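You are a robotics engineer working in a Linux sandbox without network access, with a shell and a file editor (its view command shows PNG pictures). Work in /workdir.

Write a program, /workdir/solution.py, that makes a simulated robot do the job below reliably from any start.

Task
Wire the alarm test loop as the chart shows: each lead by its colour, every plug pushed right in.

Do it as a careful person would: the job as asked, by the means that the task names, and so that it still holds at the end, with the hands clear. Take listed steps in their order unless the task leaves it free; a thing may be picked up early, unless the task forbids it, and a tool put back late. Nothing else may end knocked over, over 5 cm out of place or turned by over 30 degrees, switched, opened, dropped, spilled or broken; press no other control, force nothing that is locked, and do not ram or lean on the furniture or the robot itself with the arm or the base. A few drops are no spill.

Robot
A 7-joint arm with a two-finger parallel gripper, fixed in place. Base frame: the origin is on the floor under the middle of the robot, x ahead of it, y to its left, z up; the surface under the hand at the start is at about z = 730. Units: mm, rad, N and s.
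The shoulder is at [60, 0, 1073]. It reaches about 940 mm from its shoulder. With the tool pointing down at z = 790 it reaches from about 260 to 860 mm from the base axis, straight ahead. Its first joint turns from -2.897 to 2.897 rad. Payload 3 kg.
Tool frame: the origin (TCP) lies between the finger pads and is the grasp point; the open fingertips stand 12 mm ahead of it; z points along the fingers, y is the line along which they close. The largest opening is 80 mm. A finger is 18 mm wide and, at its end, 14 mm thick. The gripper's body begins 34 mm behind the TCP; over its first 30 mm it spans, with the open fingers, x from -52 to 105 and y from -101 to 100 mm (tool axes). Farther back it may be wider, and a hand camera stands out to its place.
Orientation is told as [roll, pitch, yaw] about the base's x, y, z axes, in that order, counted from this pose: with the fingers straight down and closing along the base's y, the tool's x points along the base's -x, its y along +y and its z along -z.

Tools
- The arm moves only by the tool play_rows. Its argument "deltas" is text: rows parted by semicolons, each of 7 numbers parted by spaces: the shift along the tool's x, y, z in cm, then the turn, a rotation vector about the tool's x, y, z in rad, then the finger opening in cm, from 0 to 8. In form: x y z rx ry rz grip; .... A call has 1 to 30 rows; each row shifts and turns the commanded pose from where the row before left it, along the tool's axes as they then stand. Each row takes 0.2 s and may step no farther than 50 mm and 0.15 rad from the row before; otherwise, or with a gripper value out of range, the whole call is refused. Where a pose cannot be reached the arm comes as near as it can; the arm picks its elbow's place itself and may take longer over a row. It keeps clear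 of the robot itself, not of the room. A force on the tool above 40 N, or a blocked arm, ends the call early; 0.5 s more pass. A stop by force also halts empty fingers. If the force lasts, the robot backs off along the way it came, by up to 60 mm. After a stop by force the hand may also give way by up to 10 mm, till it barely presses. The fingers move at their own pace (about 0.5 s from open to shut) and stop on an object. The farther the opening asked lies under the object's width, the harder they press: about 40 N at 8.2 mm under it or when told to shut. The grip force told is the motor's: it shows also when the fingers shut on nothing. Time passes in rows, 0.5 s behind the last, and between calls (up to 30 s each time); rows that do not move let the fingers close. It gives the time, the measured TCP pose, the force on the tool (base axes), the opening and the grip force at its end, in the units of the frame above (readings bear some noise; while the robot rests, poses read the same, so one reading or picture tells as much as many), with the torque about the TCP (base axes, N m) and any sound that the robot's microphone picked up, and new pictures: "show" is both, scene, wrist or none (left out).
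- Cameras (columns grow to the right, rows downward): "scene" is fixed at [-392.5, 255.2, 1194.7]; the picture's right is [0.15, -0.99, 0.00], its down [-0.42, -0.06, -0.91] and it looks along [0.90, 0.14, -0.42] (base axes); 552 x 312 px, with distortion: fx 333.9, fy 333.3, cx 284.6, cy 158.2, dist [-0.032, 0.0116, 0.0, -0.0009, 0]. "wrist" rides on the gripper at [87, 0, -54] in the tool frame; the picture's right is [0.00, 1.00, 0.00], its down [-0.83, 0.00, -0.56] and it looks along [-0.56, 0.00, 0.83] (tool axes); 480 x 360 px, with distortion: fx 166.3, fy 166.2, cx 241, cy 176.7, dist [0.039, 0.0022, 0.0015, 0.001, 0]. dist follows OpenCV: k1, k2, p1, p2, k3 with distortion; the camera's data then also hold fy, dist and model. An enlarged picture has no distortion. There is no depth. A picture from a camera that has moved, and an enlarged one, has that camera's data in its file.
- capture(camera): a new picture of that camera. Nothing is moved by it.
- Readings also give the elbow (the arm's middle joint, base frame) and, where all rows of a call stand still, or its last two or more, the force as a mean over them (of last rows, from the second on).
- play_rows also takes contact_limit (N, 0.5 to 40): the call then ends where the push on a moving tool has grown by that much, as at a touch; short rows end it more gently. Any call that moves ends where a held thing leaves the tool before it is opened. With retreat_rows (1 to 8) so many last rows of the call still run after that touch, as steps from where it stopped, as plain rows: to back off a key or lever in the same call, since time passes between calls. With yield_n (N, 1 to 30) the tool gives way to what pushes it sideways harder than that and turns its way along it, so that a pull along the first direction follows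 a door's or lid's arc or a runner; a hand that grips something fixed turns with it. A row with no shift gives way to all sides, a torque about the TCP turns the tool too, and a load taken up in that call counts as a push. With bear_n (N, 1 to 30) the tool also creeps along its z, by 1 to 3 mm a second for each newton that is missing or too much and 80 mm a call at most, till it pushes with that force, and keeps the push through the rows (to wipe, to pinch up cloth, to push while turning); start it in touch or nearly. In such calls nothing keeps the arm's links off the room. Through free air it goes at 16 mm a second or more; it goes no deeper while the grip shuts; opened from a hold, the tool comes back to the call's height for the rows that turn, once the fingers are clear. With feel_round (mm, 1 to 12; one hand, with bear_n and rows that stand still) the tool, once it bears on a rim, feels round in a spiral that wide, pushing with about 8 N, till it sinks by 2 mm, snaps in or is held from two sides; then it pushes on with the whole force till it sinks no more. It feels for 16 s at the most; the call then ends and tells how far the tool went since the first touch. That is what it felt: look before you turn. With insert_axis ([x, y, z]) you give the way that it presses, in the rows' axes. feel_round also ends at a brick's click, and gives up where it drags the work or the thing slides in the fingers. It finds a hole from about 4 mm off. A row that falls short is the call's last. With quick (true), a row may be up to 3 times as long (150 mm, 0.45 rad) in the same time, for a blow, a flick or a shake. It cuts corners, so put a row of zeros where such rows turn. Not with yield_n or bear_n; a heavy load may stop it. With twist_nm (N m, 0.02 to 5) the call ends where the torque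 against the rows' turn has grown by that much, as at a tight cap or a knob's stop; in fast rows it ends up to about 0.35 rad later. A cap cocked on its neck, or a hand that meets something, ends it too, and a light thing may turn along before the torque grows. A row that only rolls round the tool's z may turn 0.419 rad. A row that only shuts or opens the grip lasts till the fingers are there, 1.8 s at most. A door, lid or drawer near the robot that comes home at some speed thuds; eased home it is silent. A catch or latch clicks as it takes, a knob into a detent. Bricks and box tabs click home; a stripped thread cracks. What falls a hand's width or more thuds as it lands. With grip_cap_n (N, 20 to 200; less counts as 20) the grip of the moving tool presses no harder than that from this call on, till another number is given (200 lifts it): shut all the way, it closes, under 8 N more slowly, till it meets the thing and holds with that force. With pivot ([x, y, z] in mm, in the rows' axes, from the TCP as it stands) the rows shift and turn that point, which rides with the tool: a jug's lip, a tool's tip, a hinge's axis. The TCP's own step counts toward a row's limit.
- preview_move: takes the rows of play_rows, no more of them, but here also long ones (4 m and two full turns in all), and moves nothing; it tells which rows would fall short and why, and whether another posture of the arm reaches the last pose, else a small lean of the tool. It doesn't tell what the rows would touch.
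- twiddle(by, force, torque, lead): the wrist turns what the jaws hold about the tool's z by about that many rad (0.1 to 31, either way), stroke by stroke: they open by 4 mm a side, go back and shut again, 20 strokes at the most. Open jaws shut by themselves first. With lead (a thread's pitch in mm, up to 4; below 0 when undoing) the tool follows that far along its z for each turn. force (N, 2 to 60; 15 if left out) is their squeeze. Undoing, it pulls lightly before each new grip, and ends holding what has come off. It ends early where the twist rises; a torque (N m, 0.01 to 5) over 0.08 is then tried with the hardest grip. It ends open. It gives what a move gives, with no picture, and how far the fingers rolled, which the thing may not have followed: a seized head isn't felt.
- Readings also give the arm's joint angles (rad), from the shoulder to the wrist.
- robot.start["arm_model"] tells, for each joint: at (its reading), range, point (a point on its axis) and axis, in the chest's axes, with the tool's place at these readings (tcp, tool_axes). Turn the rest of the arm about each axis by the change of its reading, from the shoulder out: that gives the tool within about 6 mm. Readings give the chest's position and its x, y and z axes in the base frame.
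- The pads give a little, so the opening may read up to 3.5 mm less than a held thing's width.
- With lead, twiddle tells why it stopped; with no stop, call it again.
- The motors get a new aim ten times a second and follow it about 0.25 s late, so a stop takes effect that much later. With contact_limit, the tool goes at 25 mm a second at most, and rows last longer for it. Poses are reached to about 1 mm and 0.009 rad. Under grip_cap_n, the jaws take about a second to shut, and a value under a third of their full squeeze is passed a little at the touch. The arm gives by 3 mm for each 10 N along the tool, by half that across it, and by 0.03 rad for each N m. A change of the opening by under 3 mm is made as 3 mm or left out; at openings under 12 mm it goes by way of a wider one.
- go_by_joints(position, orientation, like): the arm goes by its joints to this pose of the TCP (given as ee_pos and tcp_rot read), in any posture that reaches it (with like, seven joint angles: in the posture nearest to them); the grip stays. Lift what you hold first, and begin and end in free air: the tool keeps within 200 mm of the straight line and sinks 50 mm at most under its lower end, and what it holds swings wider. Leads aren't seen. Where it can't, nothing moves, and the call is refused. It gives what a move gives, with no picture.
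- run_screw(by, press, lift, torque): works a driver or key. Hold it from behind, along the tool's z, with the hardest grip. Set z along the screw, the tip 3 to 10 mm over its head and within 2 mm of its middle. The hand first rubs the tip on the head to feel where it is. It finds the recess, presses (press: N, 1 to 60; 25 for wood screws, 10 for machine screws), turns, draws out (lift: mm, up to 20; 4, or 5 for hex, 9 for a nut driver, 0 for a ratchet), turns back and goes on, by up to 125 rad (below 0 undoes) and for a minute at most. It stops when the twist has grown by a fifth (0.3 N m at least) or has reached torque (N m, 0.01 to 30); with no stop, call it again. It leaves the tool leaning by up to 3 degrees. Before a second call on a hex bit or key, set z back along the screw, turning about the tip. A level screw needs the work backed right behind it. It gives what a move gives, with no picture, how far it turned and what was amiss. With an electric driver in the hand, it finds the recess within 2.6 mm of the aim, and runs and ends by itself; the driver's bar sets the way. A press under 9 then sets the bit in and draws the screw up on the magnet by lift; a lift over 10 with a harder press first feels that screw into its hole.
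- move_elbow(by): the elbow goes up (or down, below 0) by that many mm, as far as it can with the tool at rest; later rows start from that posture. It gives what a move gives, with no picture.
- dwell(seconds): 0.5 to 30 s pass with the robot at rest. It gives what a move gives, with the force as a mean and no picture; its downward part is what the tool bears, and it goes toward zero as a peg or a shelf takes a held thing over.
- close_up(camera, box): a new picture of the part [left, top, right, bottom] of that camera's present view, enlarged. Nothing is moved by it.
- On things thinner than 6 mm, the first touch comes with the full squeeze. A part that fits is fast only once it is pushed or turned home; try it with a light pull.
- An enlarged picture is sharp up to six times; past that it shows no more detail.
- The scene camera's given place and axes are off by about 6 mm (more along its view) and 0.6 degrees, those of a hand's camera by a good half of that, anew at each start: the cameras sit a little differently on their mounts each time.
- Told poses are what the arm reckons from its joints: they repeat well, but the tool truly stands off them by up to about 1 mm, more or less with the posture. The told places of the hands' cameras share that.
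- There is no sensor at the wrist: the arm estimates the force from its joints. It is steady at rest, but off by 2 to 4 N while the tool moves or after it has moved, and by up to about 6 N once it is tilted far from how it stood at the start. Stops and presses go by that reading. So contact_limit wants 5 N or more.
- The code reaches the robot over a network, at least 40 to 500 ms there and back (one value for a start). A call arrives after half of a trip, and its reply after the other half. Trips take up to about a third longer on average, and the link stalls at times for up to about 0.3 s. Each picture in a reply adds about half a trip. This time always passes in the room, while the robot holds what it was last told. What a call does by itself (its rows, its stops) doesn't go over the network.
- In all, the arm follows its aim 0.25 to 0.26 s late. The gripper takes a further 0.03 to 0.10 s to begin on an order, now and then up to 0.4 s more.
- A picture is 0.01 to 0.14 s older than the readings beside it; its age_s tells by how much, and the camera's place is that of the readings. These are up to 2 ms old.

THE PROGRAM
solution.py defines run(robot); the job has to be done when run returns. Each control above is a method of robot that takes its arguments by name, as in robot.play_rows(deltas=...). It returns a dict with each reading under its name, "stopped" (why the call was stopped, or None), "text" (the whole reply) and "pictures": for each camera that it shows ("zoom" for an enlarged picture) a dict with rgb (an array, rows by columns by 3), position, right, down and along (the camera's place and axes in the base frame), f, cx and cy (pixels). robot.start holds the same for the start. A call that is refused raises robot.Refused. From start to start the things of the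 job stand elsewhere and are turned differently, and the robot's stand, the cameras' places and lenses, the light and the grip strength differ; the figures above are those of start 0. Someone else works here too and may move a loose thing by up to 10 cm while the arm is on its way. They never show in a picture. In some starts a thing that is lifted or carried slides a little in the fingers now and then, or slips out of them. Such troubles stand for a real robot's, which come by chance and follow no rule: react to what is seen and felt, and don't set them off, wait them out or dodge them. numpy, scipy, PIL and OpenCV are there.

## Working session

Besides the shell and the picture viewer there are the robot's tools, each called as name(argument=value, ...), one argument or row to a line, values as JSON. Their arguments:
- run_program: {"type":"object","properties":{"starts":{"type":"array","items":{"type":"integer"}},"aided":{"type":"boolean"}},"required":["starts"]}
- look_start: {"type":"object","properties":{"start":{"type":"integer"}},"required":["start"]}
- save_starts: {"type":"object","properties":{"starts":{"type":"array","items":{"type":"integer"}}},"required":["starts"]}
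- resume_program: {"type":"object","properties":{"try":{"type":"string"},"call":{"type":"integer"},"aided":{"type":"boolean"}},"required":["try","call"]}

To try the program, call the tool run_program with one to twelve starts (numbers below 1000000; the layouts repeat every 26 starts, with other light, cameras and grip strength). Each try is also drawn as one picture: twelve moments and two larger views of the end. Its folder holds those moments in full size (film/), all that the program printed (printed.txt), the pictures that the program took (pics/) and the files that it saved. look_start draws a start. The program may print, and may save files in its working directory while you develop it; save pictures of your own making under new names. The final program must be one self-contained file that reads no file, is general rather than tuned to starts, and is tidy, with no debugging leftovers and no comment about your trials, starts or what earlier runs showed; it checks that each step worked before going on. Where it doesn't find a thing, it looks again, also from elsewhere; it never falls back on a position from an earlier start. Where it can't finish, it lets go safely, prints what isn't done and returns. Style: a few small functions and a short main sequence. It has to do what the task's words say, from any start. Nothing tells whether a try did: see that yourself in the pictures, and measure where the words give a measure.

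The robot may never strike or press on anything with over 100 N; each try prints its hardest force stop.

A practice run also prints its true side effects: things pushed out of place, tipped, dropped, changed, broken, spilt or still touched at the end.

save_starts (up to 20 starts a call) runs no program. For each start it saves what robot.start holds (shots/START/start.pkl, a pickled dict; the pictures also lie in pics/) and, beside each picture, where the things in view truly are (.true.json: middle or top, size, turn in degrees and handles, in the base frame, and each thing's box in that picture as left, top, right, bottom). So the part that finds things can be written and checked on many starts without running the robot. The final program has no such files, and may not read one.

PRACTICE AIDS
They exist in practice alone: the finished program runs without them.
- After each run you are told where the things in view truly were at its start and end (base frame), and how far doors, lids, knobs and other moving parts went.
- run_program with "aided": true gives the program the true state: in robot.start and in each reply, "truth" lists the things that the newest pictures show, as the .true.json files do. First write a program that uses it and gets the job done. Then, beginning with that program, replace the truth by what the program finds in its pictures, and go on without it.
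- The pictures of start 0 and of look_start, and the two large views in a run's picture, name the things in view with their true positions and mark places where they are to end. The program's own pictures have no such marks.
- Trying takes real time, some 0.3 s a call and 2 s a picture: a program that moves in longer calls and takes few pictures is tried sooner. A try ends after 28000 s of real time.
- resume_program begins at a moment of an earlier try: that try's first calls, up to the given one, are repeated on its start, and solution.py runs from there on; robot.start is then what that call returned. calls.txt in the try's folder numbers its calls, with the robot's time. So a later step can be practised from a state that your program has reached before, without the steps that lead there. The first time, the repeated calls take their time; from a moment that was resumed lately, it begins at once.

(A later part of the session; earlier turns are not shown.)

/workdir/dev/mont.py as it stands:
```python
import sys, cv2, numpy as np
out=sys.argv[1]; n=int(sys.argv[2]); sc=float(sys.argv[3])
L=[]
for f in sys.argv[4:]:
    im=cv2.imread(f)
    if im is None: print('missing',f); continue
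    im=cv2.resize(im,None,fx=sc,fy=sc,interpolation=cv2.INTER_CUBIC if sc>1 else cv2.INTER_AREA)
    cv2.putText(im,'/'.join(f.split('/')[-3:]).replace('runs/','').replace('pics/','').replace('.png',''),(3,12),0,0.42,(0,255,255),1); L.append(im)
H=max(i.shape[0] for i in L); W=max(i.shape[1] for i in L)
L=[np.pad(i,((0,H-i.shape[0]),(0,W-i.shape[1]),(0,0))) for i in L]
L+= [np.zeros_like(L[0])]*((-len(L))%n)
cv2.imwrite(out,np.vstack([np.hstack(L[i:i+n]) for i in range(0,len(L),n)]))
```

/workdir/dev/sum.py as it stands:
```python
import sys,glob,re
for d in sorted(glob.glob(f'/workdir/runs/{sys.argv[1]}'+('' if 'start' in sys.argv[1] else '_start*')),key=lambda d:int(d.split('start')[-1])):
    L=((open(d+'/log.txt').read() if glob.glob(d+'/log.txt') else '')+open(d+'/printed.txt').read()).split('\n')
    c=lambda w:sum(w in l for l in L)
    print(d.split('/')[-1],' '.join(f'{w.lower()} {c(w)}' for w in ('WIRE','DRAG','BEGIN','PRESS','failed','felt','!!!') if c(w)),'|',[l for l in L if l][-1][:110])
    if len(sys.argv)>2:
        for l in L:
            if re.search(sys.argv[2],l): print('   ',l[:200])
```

run_program(
  starts=[8,21,22,0,1,2,5,6,7,9,10,11],
)

```text
start 8: the program ran to its end; ended at 714 s after 339 calls; force stops 0; side effects: none; picture: runs/022_start8/film.png
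truly, at the start (base frame, mm): red lead middle [345.0, 452.0, 733.0]; red plug middle [113.0, 408.0, 737.0], turned 101.0 degrees; red plug middle [577.0, 495.0, 737.0], turned 101.0 degrees; yellow lead middle [504.0, 294.0, 733.0]; yellow plug middle [268.0, 309.0, 737.0], turned 86.0 degrees; yellow plug middle [740.0, 280.0, 737.0], turned 86.0 degrees; green lead middle [483.0, 352.0, 733.0]; green plug middle [249.0, 383.0, 737.0], turned 83.0 degrees; green plug middle [717.0, 323.0, 737.0], turned 83.0 degrees; blue lead middle [342.0, 325.0, 733.0]; blue plug middle [106.0, 323.0, 737.0], turned 91.0 degrees; blue plug middle [578.0, 327.0, 737.0], turned 90.0 degrees; orange lead middle [492.0, 457.0, 733.0]; orange plug middle [262.0, 508.0, 737.0], turned 78.0 degrees; orange plug middle [723.0, 409.0, 737.0], turned 78.0 degrees
truly, at the end (base frame, mm): red lead middle [276.0, 425.0, 741.0]; red plug middle [115.0, 516.0, 761.0], turned 0.0 degrees; red plug middle [439.0, 516.0, 761.0], turned 180.0 degrees; yellow lead middle [216.0, 389.0, 742.0]; yellow plug middle [248.0, 516.0, 761.0], turned 0.0 degrees; yellow plug middle [173.0, 516.0, 761.0], turned -180.0 degrees; green lead middle [413.0, 397.0, 743.0]; green plug middle [306.0, 516.0, 761.0], turned 0.0 degrees; green plug middle [514.0, 516.0, 761.0], turned -180.0 degrees; blue lead middle [575.0, 460.0, 740.0]; blue plug middle [647.0, 516.0, 761.0], turned 0.0 degrees; blue plug middle [572.0, 516.0, 761.0], turned -180.0 degrees; orange lead middle [546.0, 425.0, 742.0]; orange plug middle [381.0, 516.0, 761.0], turned 0.0 degrees; orange plug middle [705.0, 516.0, 761.0], turned 180.0 degrees; yellow dust cap middle [-15.0, 370.0, 744.0], turned 0.0 degrees

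start 21: the program ran to its end; ended at 652 s after 364 calls; force stops 0; side effects: none; picture: runs/022_start21/film.png
truly, at the start (base frame, mm): red lead middle [409.0, 400.0, 733.0]; red plug middle [173.0, 396.0, 737.0], turned 91.0 degrees; red plug middle [642.0, 427.0, 737.0], turned 106.0 degrees; yellow lead middle [424.0, 284.0, 733.0]; yellow plug middle [188.0, 283.0, 737.0], turned 91.0 degrees; yellow plug middle [660.0, 288.0, 737.0], turned 91.0 degrees; green lead middle [507.0, 428.0, 733.0]; green plug middle [278.0, 485.0, 737.0], turned 76.0 degrees; green plug middle [736.0, 374.0, 737.0], turned 77.0 degrees; blue lead middle [397.0, 329.0, 733.0]; blue plug middle [162.0, 335.0, 737.0], turned 89.0 degrees; blue plug middle [633.0, 325.0, 737.0], turned 89.0 degrees; orange lead middle [395.0, 498.0, 733.0]; orange plug middle [159.0, 496.0, 737.0], turned 91.0 degrees; orange plug middle [631.0, 502.0, 737.0], turned 91.0 degrees; yellow dust cap middle [35.0, 370.0, 744.0], turned 0.0 degrees
truly, at the end (base frame, mm): red lead middle [326.0, 424.0, 743.0]; red plug middle [165.0, 516.0, 761.0], turned 0.0 degrees; red plug middle [489.0, 516.0, 761.0], turned -180.0 degrees; yellow lead middle [265.0, 389.0, 742.0]; yellow plug middle [223.0, 516.0, 761.0], turned 0.0 degrees; yellow plug middle [298.0, 516.0, 761.0], turned -180.0 degrees; green lead middle [463.0, 396.0, 743.0]; green plug middle [356.0, 516.0, 761.0], turned 0.0 degrees; green plug middle [564.0, 516.0, 761.0], turned -180.0 degrees; blue lead middle [670.0, 390.0, 742.0]; blue plug middle [697.0, 516.0, 761.0], turned 0.0 degrees; blue plug middle [622.0, 516.0, 761.0], turned -180.0 degrees; orange lead middle [596.0, 429.0, 742.0];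 orange plug middle [755.0, 516.0, 761.0], turned -1.0 degrees; orange plug middle [431.0, 516.0, 761.0], turned -179.0 degrees; yellow dust cap middle [35.0, 370.0, 744.0], turned 0.0 degrees

start 22: the program ran to its end; ended at 608 s after 349 calls; force stops 0; side effects: none; picture: runs/022_start22/film.png
truly, at the start (base frame, mm): red lead middle [377.0, 446.0, 733.0]; red plug middle [144.0, 422.0, 737.0], turned 96.0 degrees; red plug middle [603.0, 404.0, 739.0], turned 65.0 degrees; yellow lead middle [526.0, 300.0, 733.0]; yellow plug middle [291.0, 278.0, 737.0], turned 96.0 degrees; yellow plug middle [761.0, 325.0, 737.0], turned 96.0 degrees; green lead middle [433.0, 385.0, 733.0]; green plug middle [669.0, 391.0, 737.0], turned 92.0 degrees; blue lead middle [425.0, 324.0, 733.0]; blue plug middle [661.0, 328.0, 737.0], turned 91.0 degrees; orange lead middle [540.0, 473.0, 734.0]; orange plug middle [308.0, 432.0, 737.0], turned 100.0 degrees; orange plug middle [774.0, 505.0, 737.0], turned 98.0 degrees
truly, at the end (base frame, mm): red lead middle [326.0, 420.0, 752.0]; red plug middle [165.0, 516.0, 761.0], turned 0.0 degrees; red plug middle [489.0, 516.0, 761.0], turned 173.0 degrees; yellow lead middle [285.0, 394.0, 742.0]; yellow plug middle [298.0, 516.0, 761.0], turned 0.0 degrees; yellow plug middle [223.0, 516.0, 761.0], turned 180.0 degrees; green lead middle [462.0, 396.0, 742.0]; green plug middle [564.0, 516.0, 761.0], turned 0.0 degrees; green plug middle [356.0, 516.0, 761.0], turned -180.0 degrees; blue lead middle [670.0, 390.0, 742.0]; blue plug middle [697.0, 516.0, 761.0], turned 0.0 degrees; blue plug middle [622.0, 516.0, 761.0], turned -180.0 degrees; orange lead middle [597.0, 425.0, 742.0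]; orange plug middle [755.0, 516.0, 761.0], turned 0.0 degrees; orange plug middle [431.0, 516.0, 761.0], turned -180.0 degrees; yellow dust cap middle [35.0, 370.0, 744.0], turned 0.0 degrees

start 0: the program ran to its end; ended at 772 s after 407 calls; force stops 1, the hardest at 46 N; side effects: none; picture: runs/022_start0/film.png
truly, at the start (base frame, mm): red lead middle [317.0, 433.0, 733.0]; red plug middle [84.0, 392.0, 737.0], turned 100.0 degrees; red plug middle [550.0, 471.0, 737.0], turned 100.0 degrees; yellow lead middle [479.0, 299.0, 733.0]; yellow plug middle [243.0, 290.0, 737.0], turned 92.0 degrees; yellow plug middle [714.0, 310.0, 737.0], turned 92.0 degrees; green lead middle [422.0, 488.0, 733.0]; green plug middle [186.0, 478.0, 737.0], turned 93.0 degrees; green plug middle [658.0, 499.0, 737.0], turned 93.0 degrees; blue lead middle [319.0, 343.0, 733.0]; blue plug middle [83.0, 343.0, 737.0], turned 90.0 degrees; blue plug middle [555.0, 344.0, 737.0], turned 90.0 degrees; orange lead middle [413.0, 411.0, 733.0]; orange plug middle [178.0, 381.0, 737.0], turned 98.0 degrees; orange plug middle [646.0, 443.0, 737.0], turned 98.0 degrees; yellow dust cap middle [-15.0, 370.0, 744.0], turned 0.0 degrees
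truly, at the end (base frame, mm): red lead middle [282.0, 423.0, 744.0]; red plug middle [115.0, 516.0, 761.0], turned 0.0 degrees; red plug middle [439.0, 515.0, 761.0], turned -180.0 degrees; yellow lead middle [219.0, 389.0, 743.0]; yellow plug middle [248.0, 516.0, 761.0], turned 0.0 degrees; yellow plug middle [173.0, 516.0, 761.0], turned 180.0 degrees; green lead middle [397.0, 400.0, 742.0]; green plug middle [306.0, 516.0, 761.0], turned 0.0 degrees; green plug middle [514.0, 516.0, 761.0], turned -180.0 degrees; blue lead middle [621.0, 390.0, 742.0]; blue plug middle [647.0, 516.0, 761.0], turned 0.0 degrees; blue plug middle [572.0, 516.0, 761.0], turned -180.0 degrees; orange lead middle [544.0, 426.0, 743.0]; orange plug middle [705.0, 516.0, 761.0], turned 0.0 degrees; orange plug middle [381.0, 516.0, 761.0], turned -180.0 degrees; yellow dust cap middle [-15.0, 370.0, 744.0], turned 0.0 degrees

start 1: the program ran to its end; ended at 792 s after 415 calls; force stops 0; side effects: none; picture: runs/022_start1/film.png
truly, at the start (base frame, mm): red lead middle [457.0, 486.0, 733.0]; red plug middle [221.0, 488.0, 737.0], turned 92.0 degrees; red plug middle [693.0, 481.0, 737.0], turned 91.0 degrees; yellow lead middle [516.0, 305.0, 733.0]; yellow plug middle [280.0, 294.0, 737.0], turned 93.0 degrees; yellow plug middle [752.0, 318.0, 737.0], turned 93.0 degrees; green lead middle [379.0, 466.0, 733.0]; green plug middle [143.0, 478.0, 737.0], turned 88.0 degrees; green plug middle [614.0, 464.0, 737.0], turned 88.0 degrees; blue lead middle [395.0, 390.0, 733.0]; blue plug middle [159.0, 395.0, 737.0], turned 89.0 degrees; blue plug middle [631.0, 387.0, 737.0], turned 89.0 degrees; orange lead middle [517.0, 418.0, 733.0]; orange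 plug middle [281.0, 429.0, 737.0], turned 87.0 degrees; orange plug middle [753.0, 408.0, 737.0], turned 87.0 degrees; yellow dust cap middle [35.0, 370.0, 744.0], turned 0.0 degrees
truly, at the end (base frame, mm): red lead middle [335.0, 427.0, 742.0]; red plug middle [489.0, 516.0, 761.0], turned -1.0 degrees; red plug middle [165.0, 516.0, 761.0], turned -108.0 degrees; yellow lead middle [278.0, 389.0, 744.0]; yellow plug middle [298.0, 516.0, 761.0], turned 0.0 degrees; yellow plug middle [223.0, 516.0, 761.0], turned 180.0 degrees; green lead middle [466.0, 396.0, 743.0]; green plug middle [564.0, 516.0, 761.0], turned 0.0 degrees; green plug middle [356.0, 516.0, 761.0], turned -180.0 degrees; blue lead middle [671.0, 389.0, 743.0]; blue plug middle [697.0, 516.0, 761.0], turned 0.0 degrees; blue plug middle [622.0, 516.0, 761.0], turned -179.0 degrees; orange lead middle [597.0, 427.0, 743.0]; orange plug middle [431.0, 516.0, 761.0], turned 0.0 degrees; orange plug middle [755.0, 516.0, 761.0], turned 180.0 degrees; blue zone module middle [1065.0, 480.0, 750.0], turned 0.0 degrees

start 2: the program ran to its end; ended at 743 s after 385 calls; force stops 0; side effects: none; picture: runs/022_start2/film.png
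truly, at the start (base frame, mm): red lead middle [489.0, 495.0, 733.0]; red plug middle [253.0, 500.0, 737.0], turned 88.0 degrees; red plug middle [725.0, 487.0, 737.0], turned 88.0 degrees; yellow lead middle [480.0, 301.0, 733.0]; yellow plug middle [244.0, 296.0, 737.0], turned 92.0 degrees; yellow plug middle [716.0, 308.0, 737.0], turned 92.0 degrees; green lead middle [500.0, 387.0, 733.0]; green plug middle [264.0, 377.0, 737.0], turned 93.0 degrees; green plug middle [736.0, 399.0, 737.0], turned 93.0 degrees; blue lead middle [268.0, 453.0, 733.0]; blue plug middle [34.0, 427.0, 737.0], turned 96.0 degrees; blue plug middle [503.0, 475.0, 737.0], turned 93.0 degrees; orange lead middle [403.0, 453.0, 733.0]; orange plug middle [168.0, 431.0, 737.0], turned 96.0 degrees; orange plug middle [638.0, 479.0, 737.0], turned 96.0 degrees
truly, at the end (base frame, mm): red lead middle [276.0, 423.0, 744.0]; red plug middle [115.0, 516.0, 761.0], turned 0.0 degrees; red plug middle [439.0, 516.0, 761.0], turned -1.0 degrees; yellow lead middle [214.0, 388.0, 743.0]; yellow plug middle [248.0, 516.0, 761.0], turned 0.0 degrees; yellow plug middle [173.0, 516.0, 761.0], turned 180.0 degrees; green lead middle [411.0, 396.0, 743.0]; green plug middle [306.0, 516.0, 761.0], turned 0.0 degrees; green plug middle [514.0, 516.0, 761.0], turned -180.0 degrees; blue lead middle [583.0, 457.0, 740.0]; blue plug middle [647.0, 516.0, 761.0], turned 0.0 degrees; blue plug middle [572.0, 516.0, 761.0], turned -180.0 degrees; orange lead middle [545.0, 423.0, 746.0]; orange plug middle [381.0, 516.0, 761.0], turned -180.0 degrees; orange plug middle [705.0, 516.0, 761.0], turned 0.0 degrees; yellow dust cap middle [-15.0, 370.0, 744.0], turned 0.0 degrees

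start 5: the program ran to its end; ended at 672 s after 383 calls; force stops 0; side effects: none; picture: runs/022_start5/film.png
truly, at the start (base frame, mm): red lead middle [315.0, 516.0, 733.0]; red plug middle [79.0, 516.0, 737.0], turned 89.0 degrees; red plug middle [551.0, 513.0, 737.0], turned 90.0 degrees; yellow lead middle [499.0, 344.0, 733.0]; yellow plug middle [263.0, 351.0, 737.0], turned 89.0 degrees; yellow plug middle [735.0, 340.0, 737.0], turned 89.0 degrees; green lead middle [465.0, 396.0, 733.0]; green plug middle [229.0, 397.0, 737.0], turned 90.0 degrees; green plug middle [701.0, 397.0, 737.0], turned 90.0 degrees; blue lead middle [355.0, 433.0, 733.0]; blue plug middle [119.0, 434.0, 737.0], turned 90.0 degrees; blue plug middle [591.0, 434.0, 737.0], turned 90.0 degrees; orange lead middle [432.0, 540.0, 733.0]; orange plug middle [198.0, 559.0, 737.0], turned 80.0 degrees; orange plug middle [668.0, 548.0, 737.0], turned 93.0 degrees
truly, at the end (base frame, mm): red lead middle [276.0, 475.0, 741.0]; red plug middle [115.0, 566.0, 761.0], turned 0.0 degrees; red plug middle [439.0, 566.0, 761.0], turned 180.0 degrees; yellow lead middle [236.0, 445.0, 742.0]; yellow plug middle [248.0, 566.0, 761.0], turned 1.0 degrees; yellow plug middle [173.0, 566.0, 761.0], turned 180.0 degrees; green lead middle [410.0, 446.0, 743.0]; green plug middle [306.0, 566.0, 761.0], turned 0.0 degrees; green plug middle [514.0, 566.0, 761.0], turned 180.0 degrees; blue lead middle [551.0, 472.0, 750.0]; blue plug middle [647.0, 566.0, 761.0], turned 0.0 degrees; blue plug middle [572.0, 566.0, 761.0], turned 180.0 degrees; orange lead middle [545.0, 475.0, 742.0]; orange plug middle [381.0, 566.0, 761.0], turned 0.0 degrees; yellow dust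 cap middle [-15.0, 420.0, 744.0], turned 0.0 degrees; alarm cover middle [-65.0, 590.0, 752.0], turned 0.0 degrees

start 6: the program ran to its end; ended at 677 s after 357 calls; force stops 0; side effects: none; picture: runs/022_start6/film.png
truly, at the start (base frame, mm): red lead middle [349.0, 424.0, 734.0]; red plug middle [115.0, 452.0, 737.0], turned 83.0 degrees; red plug middle [583.0, 395.0, 737.0], turned 86.0 degrees; yellow lead middle [463.0, 315.0, 733.0]; yellow plug middle [228.0, 300.0, 737.0], turned 95.0 degrees; yellow plug middle [698.0, 337.0, 737.0], turned 94.0 degrees; green lead middle [443.0, 428.0, 733.0]; green plug middle [214.0, 485.0, 737.0], turned 76.0 degrees; green plug middle [674.0, 389.0, 737.0], turned 81.0 degrees; blue lead middle [355.0, 324.0, 734.0]; blue plug middle [120.0, 336.0, 737.0], turned 87.0 degrees; blue plug middle [589.0, 295.0, 737.0], turned 80.0 degrees; orange lead middle [459.0, 418.0, 734.0]; orange plug middle [224.0, 431.0, 737.0], turned 91.0 degrees; orange plug middle [688.0, 447.0, 737.0], turned 106.0 degrees; yellow dust cap middle [-15.0, 370.0, 744.0], turned 0.0 degrees
truly, at the end (base frame, mm): red lead middle [277.0, 424.0, 745.0]; red plug middle [439.0, 516.0, 761.0], turned 0.0 degrees; yellow lead middle [226.0, 391.0, 741.0]; yellow plug middle [248.0, 516.0, 761.0], turned 0.0 degrees; green lead middle [408.0, 396.0, 742.0]; green plug middle [306.0, 516.0, 761.0], turned 0.0 degrees; green plug middle [514.0, 516.0, 761.0], turned -180.0 degrees; blue lead middle [622.0, 390.0, 740.0]; blue plug middle [572.0, 516.0, 761.0], turned 0.0 degrees; blue plug middle [647.0, 516.0, 761.0], turned -180.0 degrees; orange lead middle [551.0, 426.0, 749.0]; orange plug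 middle [705.0, 516.0, 761.0], turned 0.0 degrees; orange plug middle [381.0, 516.0, 761.0], turned -179.0 degrees; blue zone module middle [1015.0, 480.0, 750.0], turned 0.0 degrees

start 7: the program ran to its end; ended at 728 s after 349 calls; force stops 0; side effects: none; picture: runs/022_start7/film.png
truly, at the start (base frame, mm): red lead middle [269.0, 472.0, 733.0]; red plug middle [33.0, 470.0, 737.0], turned 91.0 degrees; red plug middle [505.0, 474.0, 737.0], turned 90.0 degrees; yellow lead middle [441.0, 307.0, 733.0]; yellow plug middle [205.0, 310.0, 737.0], turned 90.0 degrees; yellow plug middle [677.0, 306.0, 737.0], turned 90.0 degrees; green lead middle [319.0, 386.0, 733.0]; green plug middle [83.0, 392.0, 737.0], turned 89.0 degrees; green plug middle [555.0, 382.0, 737.0], turned 89.0 degrees; blue lead middle [309.0, 336.0, 733.0]; blue plug middle [73.0, 336.0, 737.0], turned 90.0 degrees; blue plug middle [545.0, 337.0, 737.0], turned 90.0 degrees; orange lead middle [382.0, 494.0, 733.0]; orange plug middle [147.0, 496.0, 737.0], turned 93.0 degrees; orange plug middle [618.0, 498.0, 737.0], turned 93.0 degrees
truly, at the end (base frame, mm): red lead middle [227.0, 426.0, 741.0]; red plug middle [65.0, 516.0, 761.0], turned 0.0 degrees; red plug middle [389.0, 516.0, 761.0], turned 180.0 degrees; yellow lead middle [179.0, 391.0, 742.0]; yellow plug middle [198.0, 516.0, 761.0], turned 0.0 degrees; yellow plug middle [123.0, 516.0, 761.0], turned 180.0 degrees; green lead middle [366.0, 396.0, 743.0]; green plug middle [464.0, 516.0, 761.0], turned 0.0 degrees; green plug middle [256.0, 516.0, 761.0], turned 180.0 degrees; blue lead middle [575.0, 390.0, 742.0]; blue plug middle [522.0, 516.0, 761.0], turned 0.0 degrees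; blue plug middle [597.0, 516.0, 761.0], turned -180.0 degrees; orange lead middle [495.0, 427.0, 742.0]; orange plug middle [655.0, 516.0, 761.0], turned 0.0 degrees; orange plug middle [331.0, 516.0, 761.0], turned -180.0 degrees; yellow dust cap middle [-65.0, 370.0, 744.0], turned 0.0 degrees

start 9: the program ran to its end; ended at 1125 s after 595 calls; force stops 2, the hardest at 46 N; side effects: none; picture: runs/022_start9/film.png
truly, at the start (base frame, mm): red lead middle [387.0, 448.0, 733.0]; red plug middle [151.0, 432.0, 737.0], turned 94.0 degrees; red plug middle [622.0, 461.0, 737.0], turned 94.0 degrees; yellow lead middle [428.0, 274.0, 733.0]; yellow plug middle [192.0, 275.0, 737.0], turned 90.0 degrees; yellow plug middle [664.0, 274.0, 737.0], turned 90.0 degrees; green lead middle [548.0, 374.0, 733.0]; green plug middle [312.0, 382.0, 737.0], turned 88.0 degrees; green plug middle [784.0, 367.0, 737.0], turned 88.0 degrees; blue lead middle [446.0, 395.0, 733.0]; blue plug middle [210.0, 386.0, 737.0], turned 92.0 degrees; blue plug middle [682.0, 406.0, 737.0], turned 92.0 degrees; orange lead middle [506.0, 481.0, 733.0]; orange plug middle [270.0, 474.0, 737.0], turned 92.0 degrees; orange plug middle [742.0, 490.0, 737.0], turned 92.0 degrees; yellow dust cap middle [35.0, 370.0, 744.0], turned 0.0 degrees
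truly, at the end (base frame, mm): red lead middle [331.0, 423.0, 745.0]; red plug middle [165.0, 516.0, 761.0], turned 0.0 degrees; red plug middle [489.0, 516.0, 761.0], turned -180.0 degrees; yellow lead middle [285.0, 389.0, 755.0]; yellow plug middle [223.0, 516.0, 761.0], turned 0.0 degrees; yellow plug middle [298.0, 516.0, 761.0], turned -180.0 degrees; green lead middle [462.0, 397.0, 742.0]; green plug middle [356.0, 516.0, 761.0], turned 0.0 degrees; green plug middle [564.0, 516.0, 761.0], turned -180.0 degrees; blue lead middle [647.0, 391.0, 741.0]; blue plug middle [622.0, 516.0, 761.0], turned 0.0 degrees; blue plug middle [697.0, 516.0, 761.0], turned -180.0 degrees; orange lead middle [602.0, 425.0, 749.0]; orange plug middle [431.0, 516.0, 761.0], turned 1.0 degrees; orange plug middle [755.0, 516.0, 761.0], turned 180.0 degrees; blue zone module middle [1065.0, 480.0, 750.0], turned 0.0 degrees

start 10: the program ran to its end; ended at 722 s after 415 calls; force stops 0; side effects: none; picture: runs/022_start10/film.png
truly, at the start (base frame, mm): red lead middle [388.0, 432.0, 734.0]; red plug middle [620.0, 397.0, 737.0], turned 85.0 degrees; yellow lead middle [541.0, 292.0, 733.0]; yellow plug middle [306.0, 283.0, 737.0], turned 92.0 degrees; yellow plug middle [777.0, 303.0, 737.0], turned 92.0 degrees; green lead middle [540.0, 375.0, 733.0]; green plug middle [304.0, 372.0, 737.0], turned 91.0 degrees; green plug middle [776.0, 380.0, 737.0], turned 91.0 degrees; blue lead middle [352.0, 308.0, 733.0]; blue plug middle [117.0, 285.0, 737.0], turned 96.0 degrees; blue plug middle [587.0, 333.0, 737.0], turned 96.0 degrees; orange lead middle [486.0, 427.0, 733.0]; orange plug middle [250.0, 428.0, 737.0], turned 87.0 degrees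; orange plug middle [722.0, 431.0, 737.0], turned 90.0 degrees
truly, at the end (base frame, mm): red lead middle [328.0, 425.0, 742.0]; red plug middle [489.0, 516.0, 761.0], turned 0.0 degrees; red plug middle [165.0, 516.0, 761.0], turned -180.0 degrees; yellow lead middle [275.0, 390.0, 743.0]; yellow plug middle [298.0, 516.0, 761.0], turned 0.0 degrees; green lead middle [460.0, 396.0, 743.0]; green plug middle [356.0, 516.0, 761.0], turned 0.0 degrees; green plug middle [564.0, 516.0, 761.0], turned -180.0 degrees; blue lead middle [637.0, 406.0, 741.0]; blue plug middle [697.0, 516.0, 761.0], turned 0.0 degrees; blue plug middle [622.0, 516.0, 761.0], turned -180.0 degrees; orange lead middle [597.0, 425.0, 745.0]; orange plug middle [755.0, 516.0, 761.0], turned 0.0 degrees; orange plug middle [431.0, 516.0, 761.0], turned 180.0 degrees; blue zone module middle [1065.0, 480.0, 750.0], turned 0.0 degrees; brown fuse middle [1065.0, 400.0, 740.0], turned 0.0 degrees

start 11: the program ran to its end; ended at 730 s after 341 calls; force stops 2, the hardest at 40 N; side effects: none; picture: runs/022_start11/film.png
truly, at the start (base frame, mm): red lead middle [370.0, 414.0, 734.0]; red plug middle [137.0, 395.0, 737.0], turned 91.0 degrees; red plug middle [587.0, 492.0, 737.0], turned 124.0 degrees; yellow lead middle [519.0, 295.0, 733.0]; yellow plug middle [284.0, 307.0, 737.0], turned 87.0 degrees; yellow plug middle [755.0, 285.0, 737.0], turned 87.0 degrees; green lead middle [520.0, 352.0, 733.0]; green plug middle [284.0, 371.0, 737.0], turned 85.0 degrees; green plug middle [755.0, 334.0, 737.0], turned 85.0 degrees; blue lead middle [402.0, 321.0, 733.0]; blue plug middle [167.0, 313.0, 737.0], turned 92.0 degrees; blue plug middle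 [638.0, 331.0, 737.0], turned 92.0 degrees; orange lead middle [510.0, 416.0, 733.0]; orange plug middle [274.0, 430.0, 737.0], turned 86.0 degrees; orange plug middle [745.0, 398.0, 737.0], turned 87.0 degrees; yellow dust cap middle [35.0, 370.0, 744.0], turned 0.0 degrees
truly, at the end (base frame, mm): red lead middle [326.0, 424.0, 742.0]; red plug middle [165.0, 516.0, 761.0], turned 0.0 degrees; red plug middle [489.0, 516.0, 761.0], turned 180.0 degrees; yellow lead middle [275.0, 390.0, 742.0]; yellow plug middle [298.0, 516.0, 761.0], turned 0.0 degrees; yellow plug middle [223.0, 516.0, 761.0], turned 180.0 degrees; green lead middle [466.0, 396.0, 743.0]; green plug middle [356.0, 516.0, 761.0], turned 0.0 degrees; green plug middle [564.0, 516.0, 761.0], turned -180.0 degrees; blue lead middle [663.0, 389.0, 745.0]; blue plug middle [622.0, 516.0, 761.0], turned 1.0 degrees; blue plug middle [697.0, 516.0, 761.0], turned -180.0 degrees; orange lead middle [596.0, 426.0, 742.0]; orange plug middle [431.0, 516.0, 761.0], turned 0.0 degrees; orange plug middle [755.0, 516.0, 761.0], turned 180.0 degrees; yellow dust cap middle [35.0, 370.0, 744.0], turned 0.0 degrees
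```

```bash
cd /workdir; python3 dev/sum.py 022 'failed|no snap|way (None|False)|BEGIN|PRESS|!!!.*F[ ;(]' | cut -c1-190
```

```text
022_start0 wire 11 drag 2 failed 1 !!! 3 | 772 gaps [-0.8 -1.5 -1.5 0.3 -0.5 -0.0 0.3 -0.9 -0.8 -0.3]
    163 !!! {'stopped': 'stopped in row 6: F at 46 N ; '} [323.4 411.4 867.8] [0.5 10.4 -15.2]
    381 no snap
    396 no snap
    406 failed None
022_start1 wire 10 drag 6 felt 1 !!! 2 | 792 gaps [-0.8 -1.6 -1.3 -0.5 -1.5 -0.8 -1.1 -2.6 -2.9 -1.7]
022_start2 wire 10 drag 4 | 743 gaps [-0.5 -1.0 -1.2 0.0 -0.6 -0.0 -0.5 -1.4 -1.7 -1.4]
022_start5 wire 10 drag 2 press 1 | 672 gaps [-1.2 -1.7 -1.5 -0.6 -1.5 -0.8 -0.6 -1.8 -2.0 -1.3]
    633 no snap
    642 #12 PRESS_IN c0.0 z40 [90.0 15.0 0.0] 24 7 8.99
022_start6 wire 10 press 1 | 677 gaps [-0.0 -0.8 -0.8 0.1 -0.8 -0.1 -0.2 -1.1 -1.2 -1.0]
    587 no snap
    598 #9 PRESS_IN c0.0 z40 [90.0 15.0 0.0] 24 9 3.96
022_start7 wire 10 drag 1 | 728 gaps [-0.4 -1.1 -1.1 -0.3 -1.1 -0.6 -0.6 -1.5 -1.7 -1.1]
022_start8 wire 10 felt 1 !!! 2 | 713 gaps [-1.0 -1.7 -1.6 -0.7 -1.7 -0.8 -1.0 -2.2 -2.0 -1.4]
022_start9 wire 16 drag 4 begin 2 press 1 failed 3 felt 5 !!! 14 | 1125 gaps [-0.5 -1.4 -1.2 -0.0 -1.0 -0.3 -0.6 -2.0 -2.3 -1.8]
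    299 !!! {'stopped': 'stopped in row 6: F at 46 N ; '} [347.8 390.4 854.3] [-0.1 13.9 -8.1]
    381 #7 BEGIN_ANEW c0.0 z40 [90.0 15.0 0.0] 24 6 green [-266.1 -176.0] -159.55
    476 way None
    476 failed None
    559 failed None
    636 no snap
    648 #11 PRESS_IN c0.0 z40 [90.0 15.0 0.0] 24 3 4.30
    817 !!! {'stopped': 'stopped in row 4: F at 40 N ; '} [298.7 396.6 921.6] [-5.0 4.0 -4.6]
    817 failed stopped in row 4: the force on the tool passed its limit at 40 N (the readings are from after the stop); the commanded pose is now the measured one
    1004 #21 BEGIN_ANEW c0.0 z40 [90.0 20.0 -18.0] 24 9 orange [-77.3 -170.0] -160.48
022_start10 wire 10 press 2 | 722 gaps [-0.7 -1.2 -1.2 -1.5 -2.2 -1.5 0.3 -0.7 -0.9 -0.3]
    396 no snap
    406 #6 PRESS_IN c0.0 z40 [90.0 15.0 0.0] 24 7 9.96
    543 no snap
    638 no snap
    648 #10 PRESS_IN c0.0 z40 [90.0 20.0 -18.0] 24 9 1.29
022_start11 wire 10 felt 1 !!! 3 | 730 gaps [-0.3 -1.0 -1.0 -0.5 -1.0 -0.6 -0.1 -1.4 -1.6 -0.8]
    588 !!! {'stopped': 'stopped in row 2: F at 40 N ; '} [355.7 507.9 780.7] [-0.5 -1.0 0.4]
    590 !!! {'stopped': 'F at 40 N ; '} [340.0 508.2 789.9] [-1.5 -1.3 2.0]
022_start21 wire 10 drag 2 | 651 gaps [-0.5 -1.4 -1.4 -0.9 -1.8 -1.4 -0.5 -1.7 -1.8 -1.2]
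022_start22 wire 10 drag 1 | 608 gaps [-0.3 -0.9 -0.9 -0.3 -0.9 -0.5 -0.6 -1.7 -1.7 -1.1]
```

```bash
cd /workdir && awk '$1>=140 && $1<=215' runs/022_start0/log.txt | grep -v "  push" | cut -c1-170; echo; awk '$1>=355 && $1<=410' runs/022_start0/log.txt | cut -c1-130; echo; awk '$1>=570 && $1<=640' runs/022_start11/log.txt | grep -v "  push"| cut -c1-170
```

```text
148 #2 DRAG [-171.0 -41.3 14.6] [90.0 6.0] [81.3 -81.3 0.0]
163 !!! {'stopped': 'stopped in row 6: F at 46 N ; '} [323.4 411.4 867.8] [0.5 10.4 -15.2]
171 #3 WIRE orange [-217.7 -138.5] -177.64 c2.7 z16 [-177.6 25.0 0.0] 26 9 orange [-83.2 -152.0] -163.23
180 again [-0.2 -1.0 -0.0] 1.00
183 down [0.0 0.3 0.1] [-0.6 -1.7 -3.0]
184 gap 12.50

368 in hand [-2.8 -0.2 11.8] 3.25 was [-1.9 0.0 12.0] 10.00 0.96
368 way (30.0, np.float64(0.0))
374 !!! {'stopped': "stopped in row 16: the force on the tool changed by as much as was asked; the commanded pose now lies on the 
374 entered 13.50 [-1.2 -1.6 -4.4]
375   push -0.10 of 24.50 [-5.4 -9.8 -2.1] None
376   push 0.70 of 24.50 [-7.0 -15.7 1.6] None
378   push 1.00 of 24.50 [-6.3 -21.3 2.8] None
378   push 1.10 of 24.50 [-6.1 -23.7 1.5] None
379   push 1.20 of 24.50 [-4.2 -25.0 1.6] None
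380   push 1.20 of 24.50 [-4.5 -27.6 2.2] None
381   push 1.20 of 24.50 [-1.7 -23.9 1.1] None
381 no snap
383 in hand [-17.8 -0.7 15.9] 2.82 was [-2.8 -0.2 11.8] 3.25 0.97
383 way (30.0, np.float64(0.0))
389 entered 14.41 [-4.7 -12.8 -0.2]
390   push 0.50 of 23.59 [-2.5 -18.6 0.7] None
391   push 1.30 of 23.59 [-2.4 -20.8 1.7] None
392   push 1.40 of 23.59 [-3.3 -24.4 2.1] None
393   push 1.60 of 23.59 [-0.6 -25.1 0.6] None
394   push 1.60 of 23.59 [-0.9 -24.8 0.6] None
395   push 1.60 of 23.59 [-0.8 -24.8 0.7] None
396   push 1.60 of 23.59 [-0.8 -27.3 1.1] None
396 no snap
398 in hand [-29.8 -0.9 22.8] 2.08 was [-17.8 -0.7 15.9] 2.82 0.94
398 way (30.0, np.float64(0.0))
404 !!! {'stopped': "stopped in row 16: the force on the tool changed by as much as was asked; the commanded pose now lies on the 
404 entered 11.44 [-1.6 1.0 -1.0]
406 failed None

575 entered 19.32 [-2.5 -6.8 3.2]
588 !!! {'stopped': 'stopped in row 2: F at 40 N ; '} [355.7 507.9 780.7] [-0.5 -1.0 0.4]
590 !!! {'stopped': 'F at 40 N ; '} [340.0 508.2 789.9] [-1.5 -1.3 2.0]
597 #8 WIRE blue [167.9 -190.4] 2.85 c2.3 z16 [2.8 20.0 0.0] 26 8 blue [-142.9 -146.0] -164.13
605 again [1.0 0.0 -0.0] 1.00
609 down [0.4 0.1 -0.3] [-0.6 -2.0 0.4]
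610 gap 12.80
```

```bash
cd /workdir && grep -v -E "  push|again|gap |down|seat" runs/022_start9/log.txt | awk '$1>=270' | cut -c1-150; python3 dev/mont.py dev/m.png 2 0.8 runs/022_start9/b0[5-9].png runs/022_start9/b1[0-6].png
```

```text
284 #5 DRAG [-131.5 -85.5 14.6] [60.0 6.0] [26.8 -64.7 0.0]
299 !!! {'stopped': 'stopped in row 6: F at 46 N ; '} [347.8 390.4 854.3] [-0.1 13.9 -8.1]
306 #6 WIRE green [317.7 -150.6] -2.90 c1.4 z15 [-2.9 10.0 0.0] 26 6 green [-266.1 -176.0] -159.55
356 in hand [-2.4 0.6 9.9] 8.59 was [-2.5 0.0 8.8] 10.00 0.95
356 way (30.0, np.float64(0.0))
362 entered 14.40 [-4.5 -8.4 0.6]
381 #7 BEGIN_ANEW c0.0 z40 [90.0 15.0 0.0] 24 6 green [-266.1 -176.0] -159.55
396 !!! {'heard': 'pop'} [564.7 445.8 768.5] [-3.0 1.9 2.8]
431 in hand [-6.2 0.1 11.3] 13.70 was [-2.4 0.0 9.5] 15.00 0.95
431 way (30.0, np.float64(0.0))
437 entered 16.58 [-5.0 -6.4 4.2]
456 #8 WIRE green [-278.2 -129.3] -177.73 c1.5 z15 [-177.7 10.0 0.0] 32 3
476 in hand [5.6 0.2 2.5] 35.80 was [-2.4 0.0 9.2] 10.00 0.97
476 way None
476 failed None
497 #9 WIRE green [-271.2 -120.1] 171.13 c1.7 z15 [171.1 10.0 0.0] 40 3
517 in hand [6.0 0.2 1.1] 30.83 was [-2.4 0.0 9.1] 10.00 0.98
517 way (30.0, np.float64(0.0))
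522 !!! {'stopped': "stopped in row 10: the force on the tool changed by as much as was asked; the commanded pose now lies on the row's line, as far a
522 entered 0.45 [-0.2 0.7 1.2]
530 felt 9.54 [-1.3 -6.8 2.2] None
532 in hand [6.0 0.2 1.2] 31.32 was [6.0 0.2 1.1] 30.83 0.98
532 way (30.0, np.float64(0.0))
536 !!! {'stopped': "stopped in row 10: the force on the tool changed by as much as was asked; the commanded pose now lies on the row's line, as far a
536 entered 0.53 [-1.2 -0.6 0.0]
542 felt 10.06 [-1.2 -6.3 1.0] None
544 in hand [5.9 0.1 1.3] 32.89 was [6.0 0.2 1.2] 31.32 0.98
544 way (30.0, np.float64(0.0))
548 !!! {'stopped': "stopped in row 10: the force on the tool changed by as much as was asked; the commanded pose now lies on the row's line, as far a
548 entered 0.83 [-0.3 0.5 2.0]
557 felt 9.78 [-1.3 -6.7 1.9] None
559 failed None
580 #10 WIRE green [-262.3 -117.0] 167.16 c1.7 z15 [167.2 10.0 0.0] 40 3
600 in hand [7.2 0.4 0.3] 30.39 was [-2.3 0.0 9.8] 10.00 0.99
600 way (30.0, np.float64(0.0))
604 !!! {'stopped': "stopped in row 10: the force on the tool changed by as much as was asked; the commanded pose now lies on the row's line, as far a
604 entered -0.26 [-0.5 -0.5 2.1]
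623 felt 2.86 [-0.9 -7.4 1.8] None
625 in hand [6.6 0.4 -0.3] 11.33 was [7.2 0.4 0.3] 30.39 0.94
625 way (24.0, np.float64(0.0))
632 entered 18.48 [-0.2 -6.5 1.9]
636 no snap
648 #11 PRESS_IN c0.0 z40 [90.0 15.0 0.0] 24 3 4.30
679 #12 WIRE blue [214.0 -113.0] 8.67 c2.3 z16 [8.7 20.0 0.0] 26 8 blue [-133.1 -176.0] -159.55
727 in hand [-2.1 0.3 9.7] 19.15 was [-2.2 0.0 10.3] 20.00 0.99
727 way (30.0, np.float64(0.0))
733 entered 17.24 [-4.0 -2.0 -0.1]
751 #13 WIRE blue [-117.6 -167.9] -176.29 c2.9 z18 [-176.3 10.0 0.0] 26 7
772 in hand [-1.5 0.3 10.8] 9.03 was [-1.9 0.0 11.9] 10.00 0.99
772 way (30.0, np.float64(0.0))
778 entered 14.36 [-1.3 -8.1 -0.1]
797 #14 WIRE orange [-164.8 -124.2] 149.34 c6.9 z20 [149.3 25.0 -14.0] 26 9 orange [-83.2 -152.0] -163.23
815 !!! {'stopped': "stopped in row 8: the force on the tool changed by as much as was asked; the commanded pose now lies on the row's line, as far al
817 !!! {'stopped': 'stopped in row 4: F at 40 N ; '} [298.7 396.6 921.6] [-5.0 4.0 -4.6]
817 failed stopped in row 4: the force on the tool passed its limit at 40 N (the readings are from after the stop); the commanded pose is now the meas
836 #15 DRAG [-126.0 -146.6 14.6] [90.0 6.0] [-0.0 -40.0 0.0]
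855 #16 DRAG [181.3 -73.8 14.6] [60.0 6.0] [-0.0 -70.0 0.0]
874 #17 WIRE orange [218.2 -112.8] 41.74 c4.7 z16 [41.7 25.0 -14.0] 26 9 orange [-83.2 -152.0] -163.23
922 in hand [-1.3 0.7 10.8] 24.16 was [-1.8 0.0 10.9] 25.00 0.99
922 way (30.0, np.float64(-0.24434609527920614))
927 !!! {'stopped': "stopped in row 12: the force on the tool changed by as much as was asked; the commanded pose now lies on the row's line, as far a
927 entered 3.41 [-0.1 0.7 0.7]
932 felt 20.14 [-2.0 -5.2 2.7] None
948 #18 WIRE orange [-75.8 -148.9] 138.11 c2.8 z18 [138.1 10.0 0.0] 26 4
971 #19 WIRE orange [-75.9 -150.7] 144.80 c2.8 z18 [144.8 10.0 0.0] 26 4
987 #20 WIRE orange [-75.9 -151.1] 144.91 c2.8 z18 [144.9 10.0 0.0] 26 4
1004 #21 BEGIN_ANEW c0.0 z40 [90.0 20.0 -18.0] 24 9 orange [-77.3 -170.0] -160.48
1018 !!! {'heard': 'pop'} [753.3 443.0 769.9] [-0.7 0.0 1.9]
1056 in hand [-4.4 0.7 10.3] 20.08 was [-2.2 0.0 10.3] 20.00 0.99
1056 way (30.0, np.float64(-0.3141592653589793))
1063 entered 16.72 [-1.7 -3.7 2.6]
1081 #22 WIRE orange [-55.0 -187.0] -180.00 c2.6 z18 [-180.0 10.0 0.0] 26 4
1101 in hand [-2.2 -0.1 12.7] 7.76 was [-1.9 0.0 12.1] 10.00 0.98
1101 way (30.0, np.float64(0.0))
1106 entered 16.16 [-2.5 -6.7 2.5]
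1125 #23 END
1125 gaps [-0.5 -1.4 -1.2 -0.0 -1.0 -0.3 -0.6 -2.0 -2.3 -1.8]
```

View /workdir/dev/m.png

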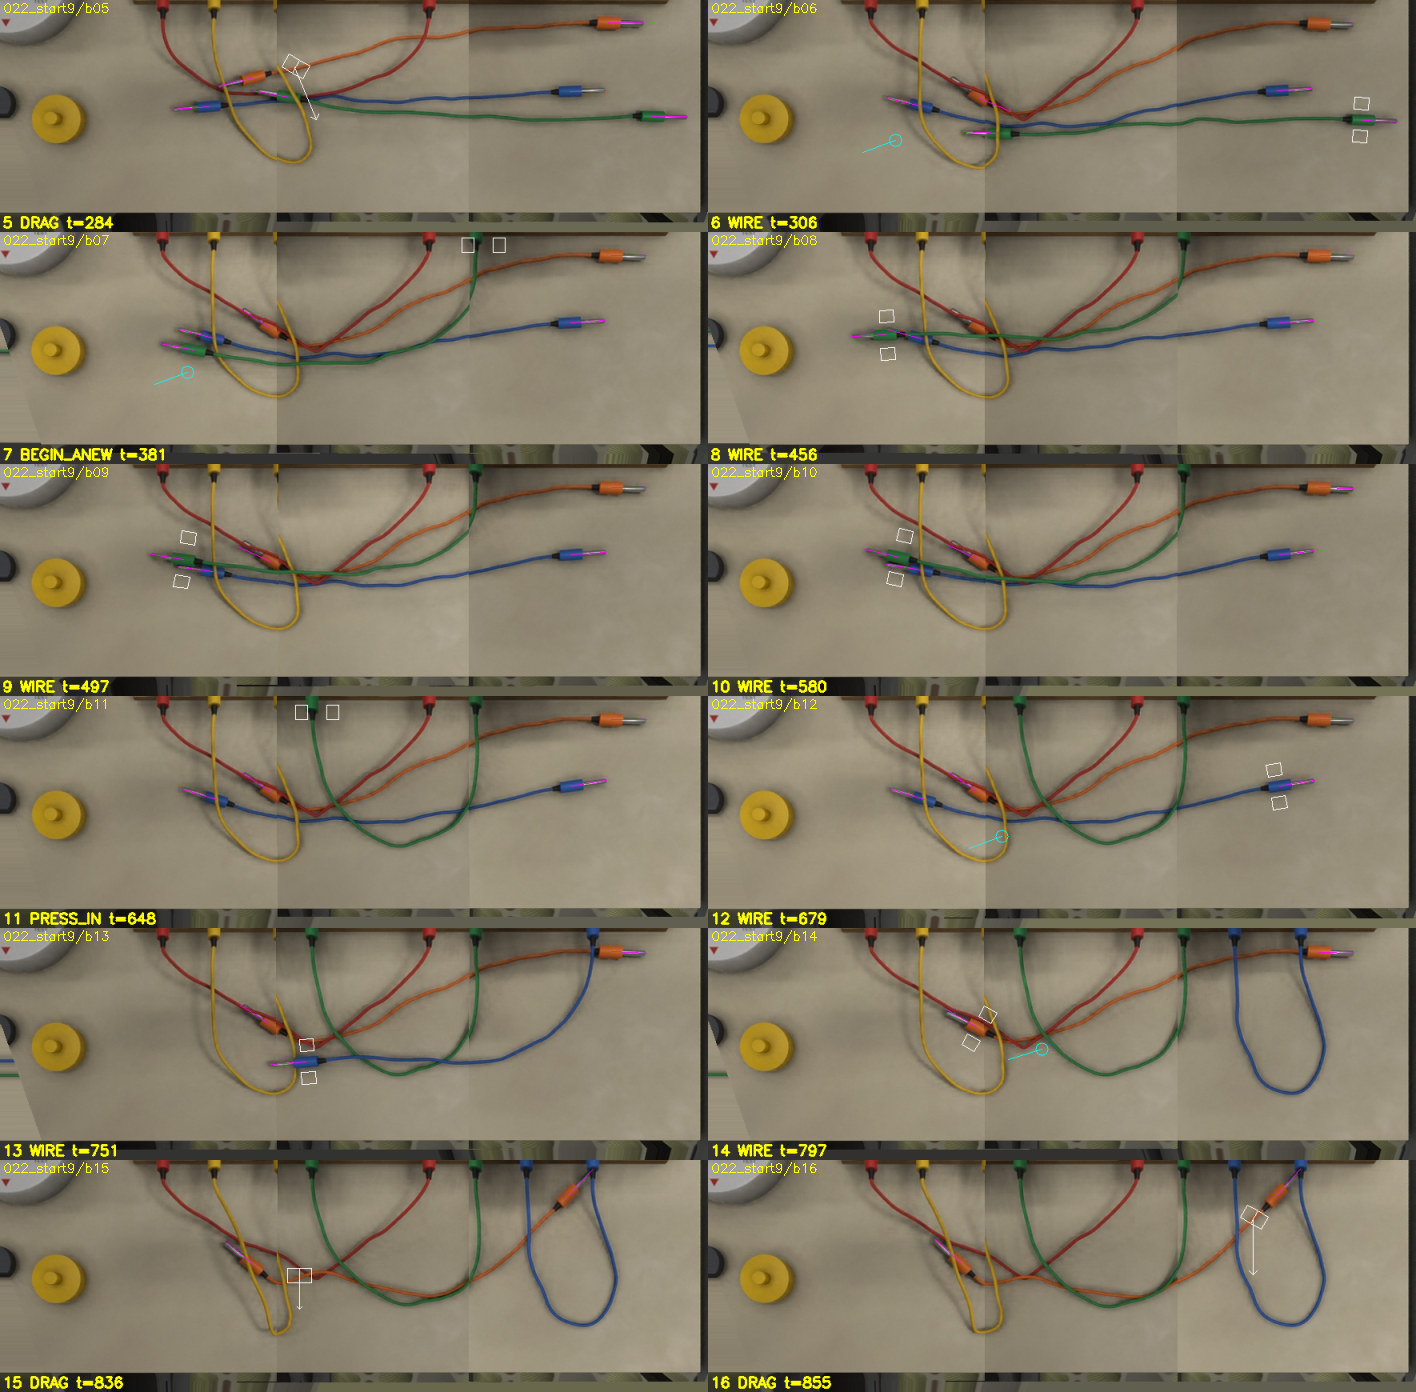

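```bash
cd /workdir && head -3 runs/022_start11/calls.txt | cut -c1-200; awk '{print}' runs/022_start11/calls.txt | grep -n -E " (57[5-9]|58[0-9]|59[0-3])\.[0-9]" | cut -c1-260; awk '$1>=545 && $1<=597' runs/022_start11/log.txt | cut -c1-140; echo; grep -E " (15[5-9]|16[0-6])\.[0-9]" runs/022_start0/calls.txt | cut -c1-200
```

```text
1 0.2 s capture
2 4.5 s go_by_joints
3 4.8 s capture
263:263 575.1 s play_rows
264:264 576.4 s play_rows
265:265 577.7 s play_rows
266:266 579.0 s play_rows
267:267 580.2 s play_rows
268:268 581.5 s play_rows
269:269 582.8 s play_rows
270:270 584.1 s play_rows
271:271 585.2 s play_rows
272:272 587.0 s play_rows
273:273 588.3 s play_rows
274:274 589.7 s go_by_joints
275:275 591.7 s play_rows
276:276 592.1 s close_up
548 !!! {'stopped': "stopped in row 10: the force on the tool changed by as much as was asked; the commanded pose now lies on the row's line
548 entered 0.67 [-1.0 -2.3 1.7]
566 felt 1.44 [-1.7 -8.4 1.8] None
568 in hand [0.6 0.6 9.7] 14.59 was [3.9 1.0 9.7] 33.54 0.94
568 way (30.0, np.float64(0.0))
575 entered 19.32 [-2.5 -6.8 3.2]
576   push 0.20 of 18.68 [-2.5 -11.5 2.7] None
578   push 1.60 of 18.68 [-1.5 -13.5 3.2] None
579   push 2.70 of 18.68 [-1.4 -18.9 4.2] None
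580   push 7.20 of 18.68 [0.3 -10.4 -0.2] None
582   push 11.50 of 18.68 [1.1 -11.6 0.4] None
583   push 13.50 of 18.68 [-0.7 -11.8 0.3] snap
584   push 13.60 of 18.68 [-1.5 -22.2 3.1] None
588 !!! {'stopped': 'stopped in row 2: F at 40 N ; '} [355.7 507.9 780.7] [-0.5 -1.0 0.4]
590 !!! {'stopped': 'F at 40 N ; '} [340.0 508.2 789.9] [-1.5 -1.3 2.0]
597 #8 WIRE blue [167.9 -190.4] 2.85 c2.3 z16 [2.8 20.0 0.0] 26 8 blue [-142.9 -146.0] -164.13

88 155.0 s play_rows
89 156.0 s play_rows
90 157.5 s play_rows
91 160.6 s play_rows
92 163.4 s play_rows
93 165.6 s go_by_joints
94 165.8 s close_up
```

```bash
cd /workdir && cat > dev/pic_at.py <<'E'
import sys,glob,json,re
# usage: run t0 t1 -> picture files taken between
d='runs/'+sys.argv[1]; t0,t1=map(float,sys.argv[2:4])
calls=[l.split() for l in open(d+'/calls.txt')]
pics=sorted(p for p in glob.glob(d+'/pics/*.png'))
shots=[c for c in calls if c[3] in('capture','close_up')]
pics=[p for p in pics if not p.split('/')[-1].startswith('000')]
assert len(shots)==len(pics),(len(shots),len(pics))
print(' '.join(p for c,p in zip(shots,pics) if t0<=float(c[1])<=t1))
E
ls runs/022_start9/pics | head -8; ls runs/022_start9/pics | wc -l; A=$(python3 dev/pic_at.py 022_start9 470 478); B=$(python3 dev/pic_at.py 022_start9 515 519); C=$(python3 dev/pic_at.py 022_start9 598 626); D=$(python3 dev/pic_at.py 022_start11 530 570);  E=$(python3 dev/pic_at.py 022_start0 365 400); echo $A $B $C $D $E; python3 dev/mont.py dev/m.png 3 0.8 $A $B $C $D $E
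```

```text
000_scene.json
000_scene.png
000_wrist.json
000_wrist.png
001_wrist.json
001_wrist.png
003_wrist.json
003_wrist.png
232
runs/022_start9/pics/288_zoom.png runs/022_start9/pics/312_zoom.png runs/022_start9/pics/353_zoom.png runs/022_start9/pics/360_zoom.png runs/022_start11/pics/295_zoom.png runs/022_start11/pics/302_zoom.png runs/022_start0/pics/222_zoom.png runs/022_start0/pics/233_zoom.png runs/022_start0/pics/245_zoom.png
```

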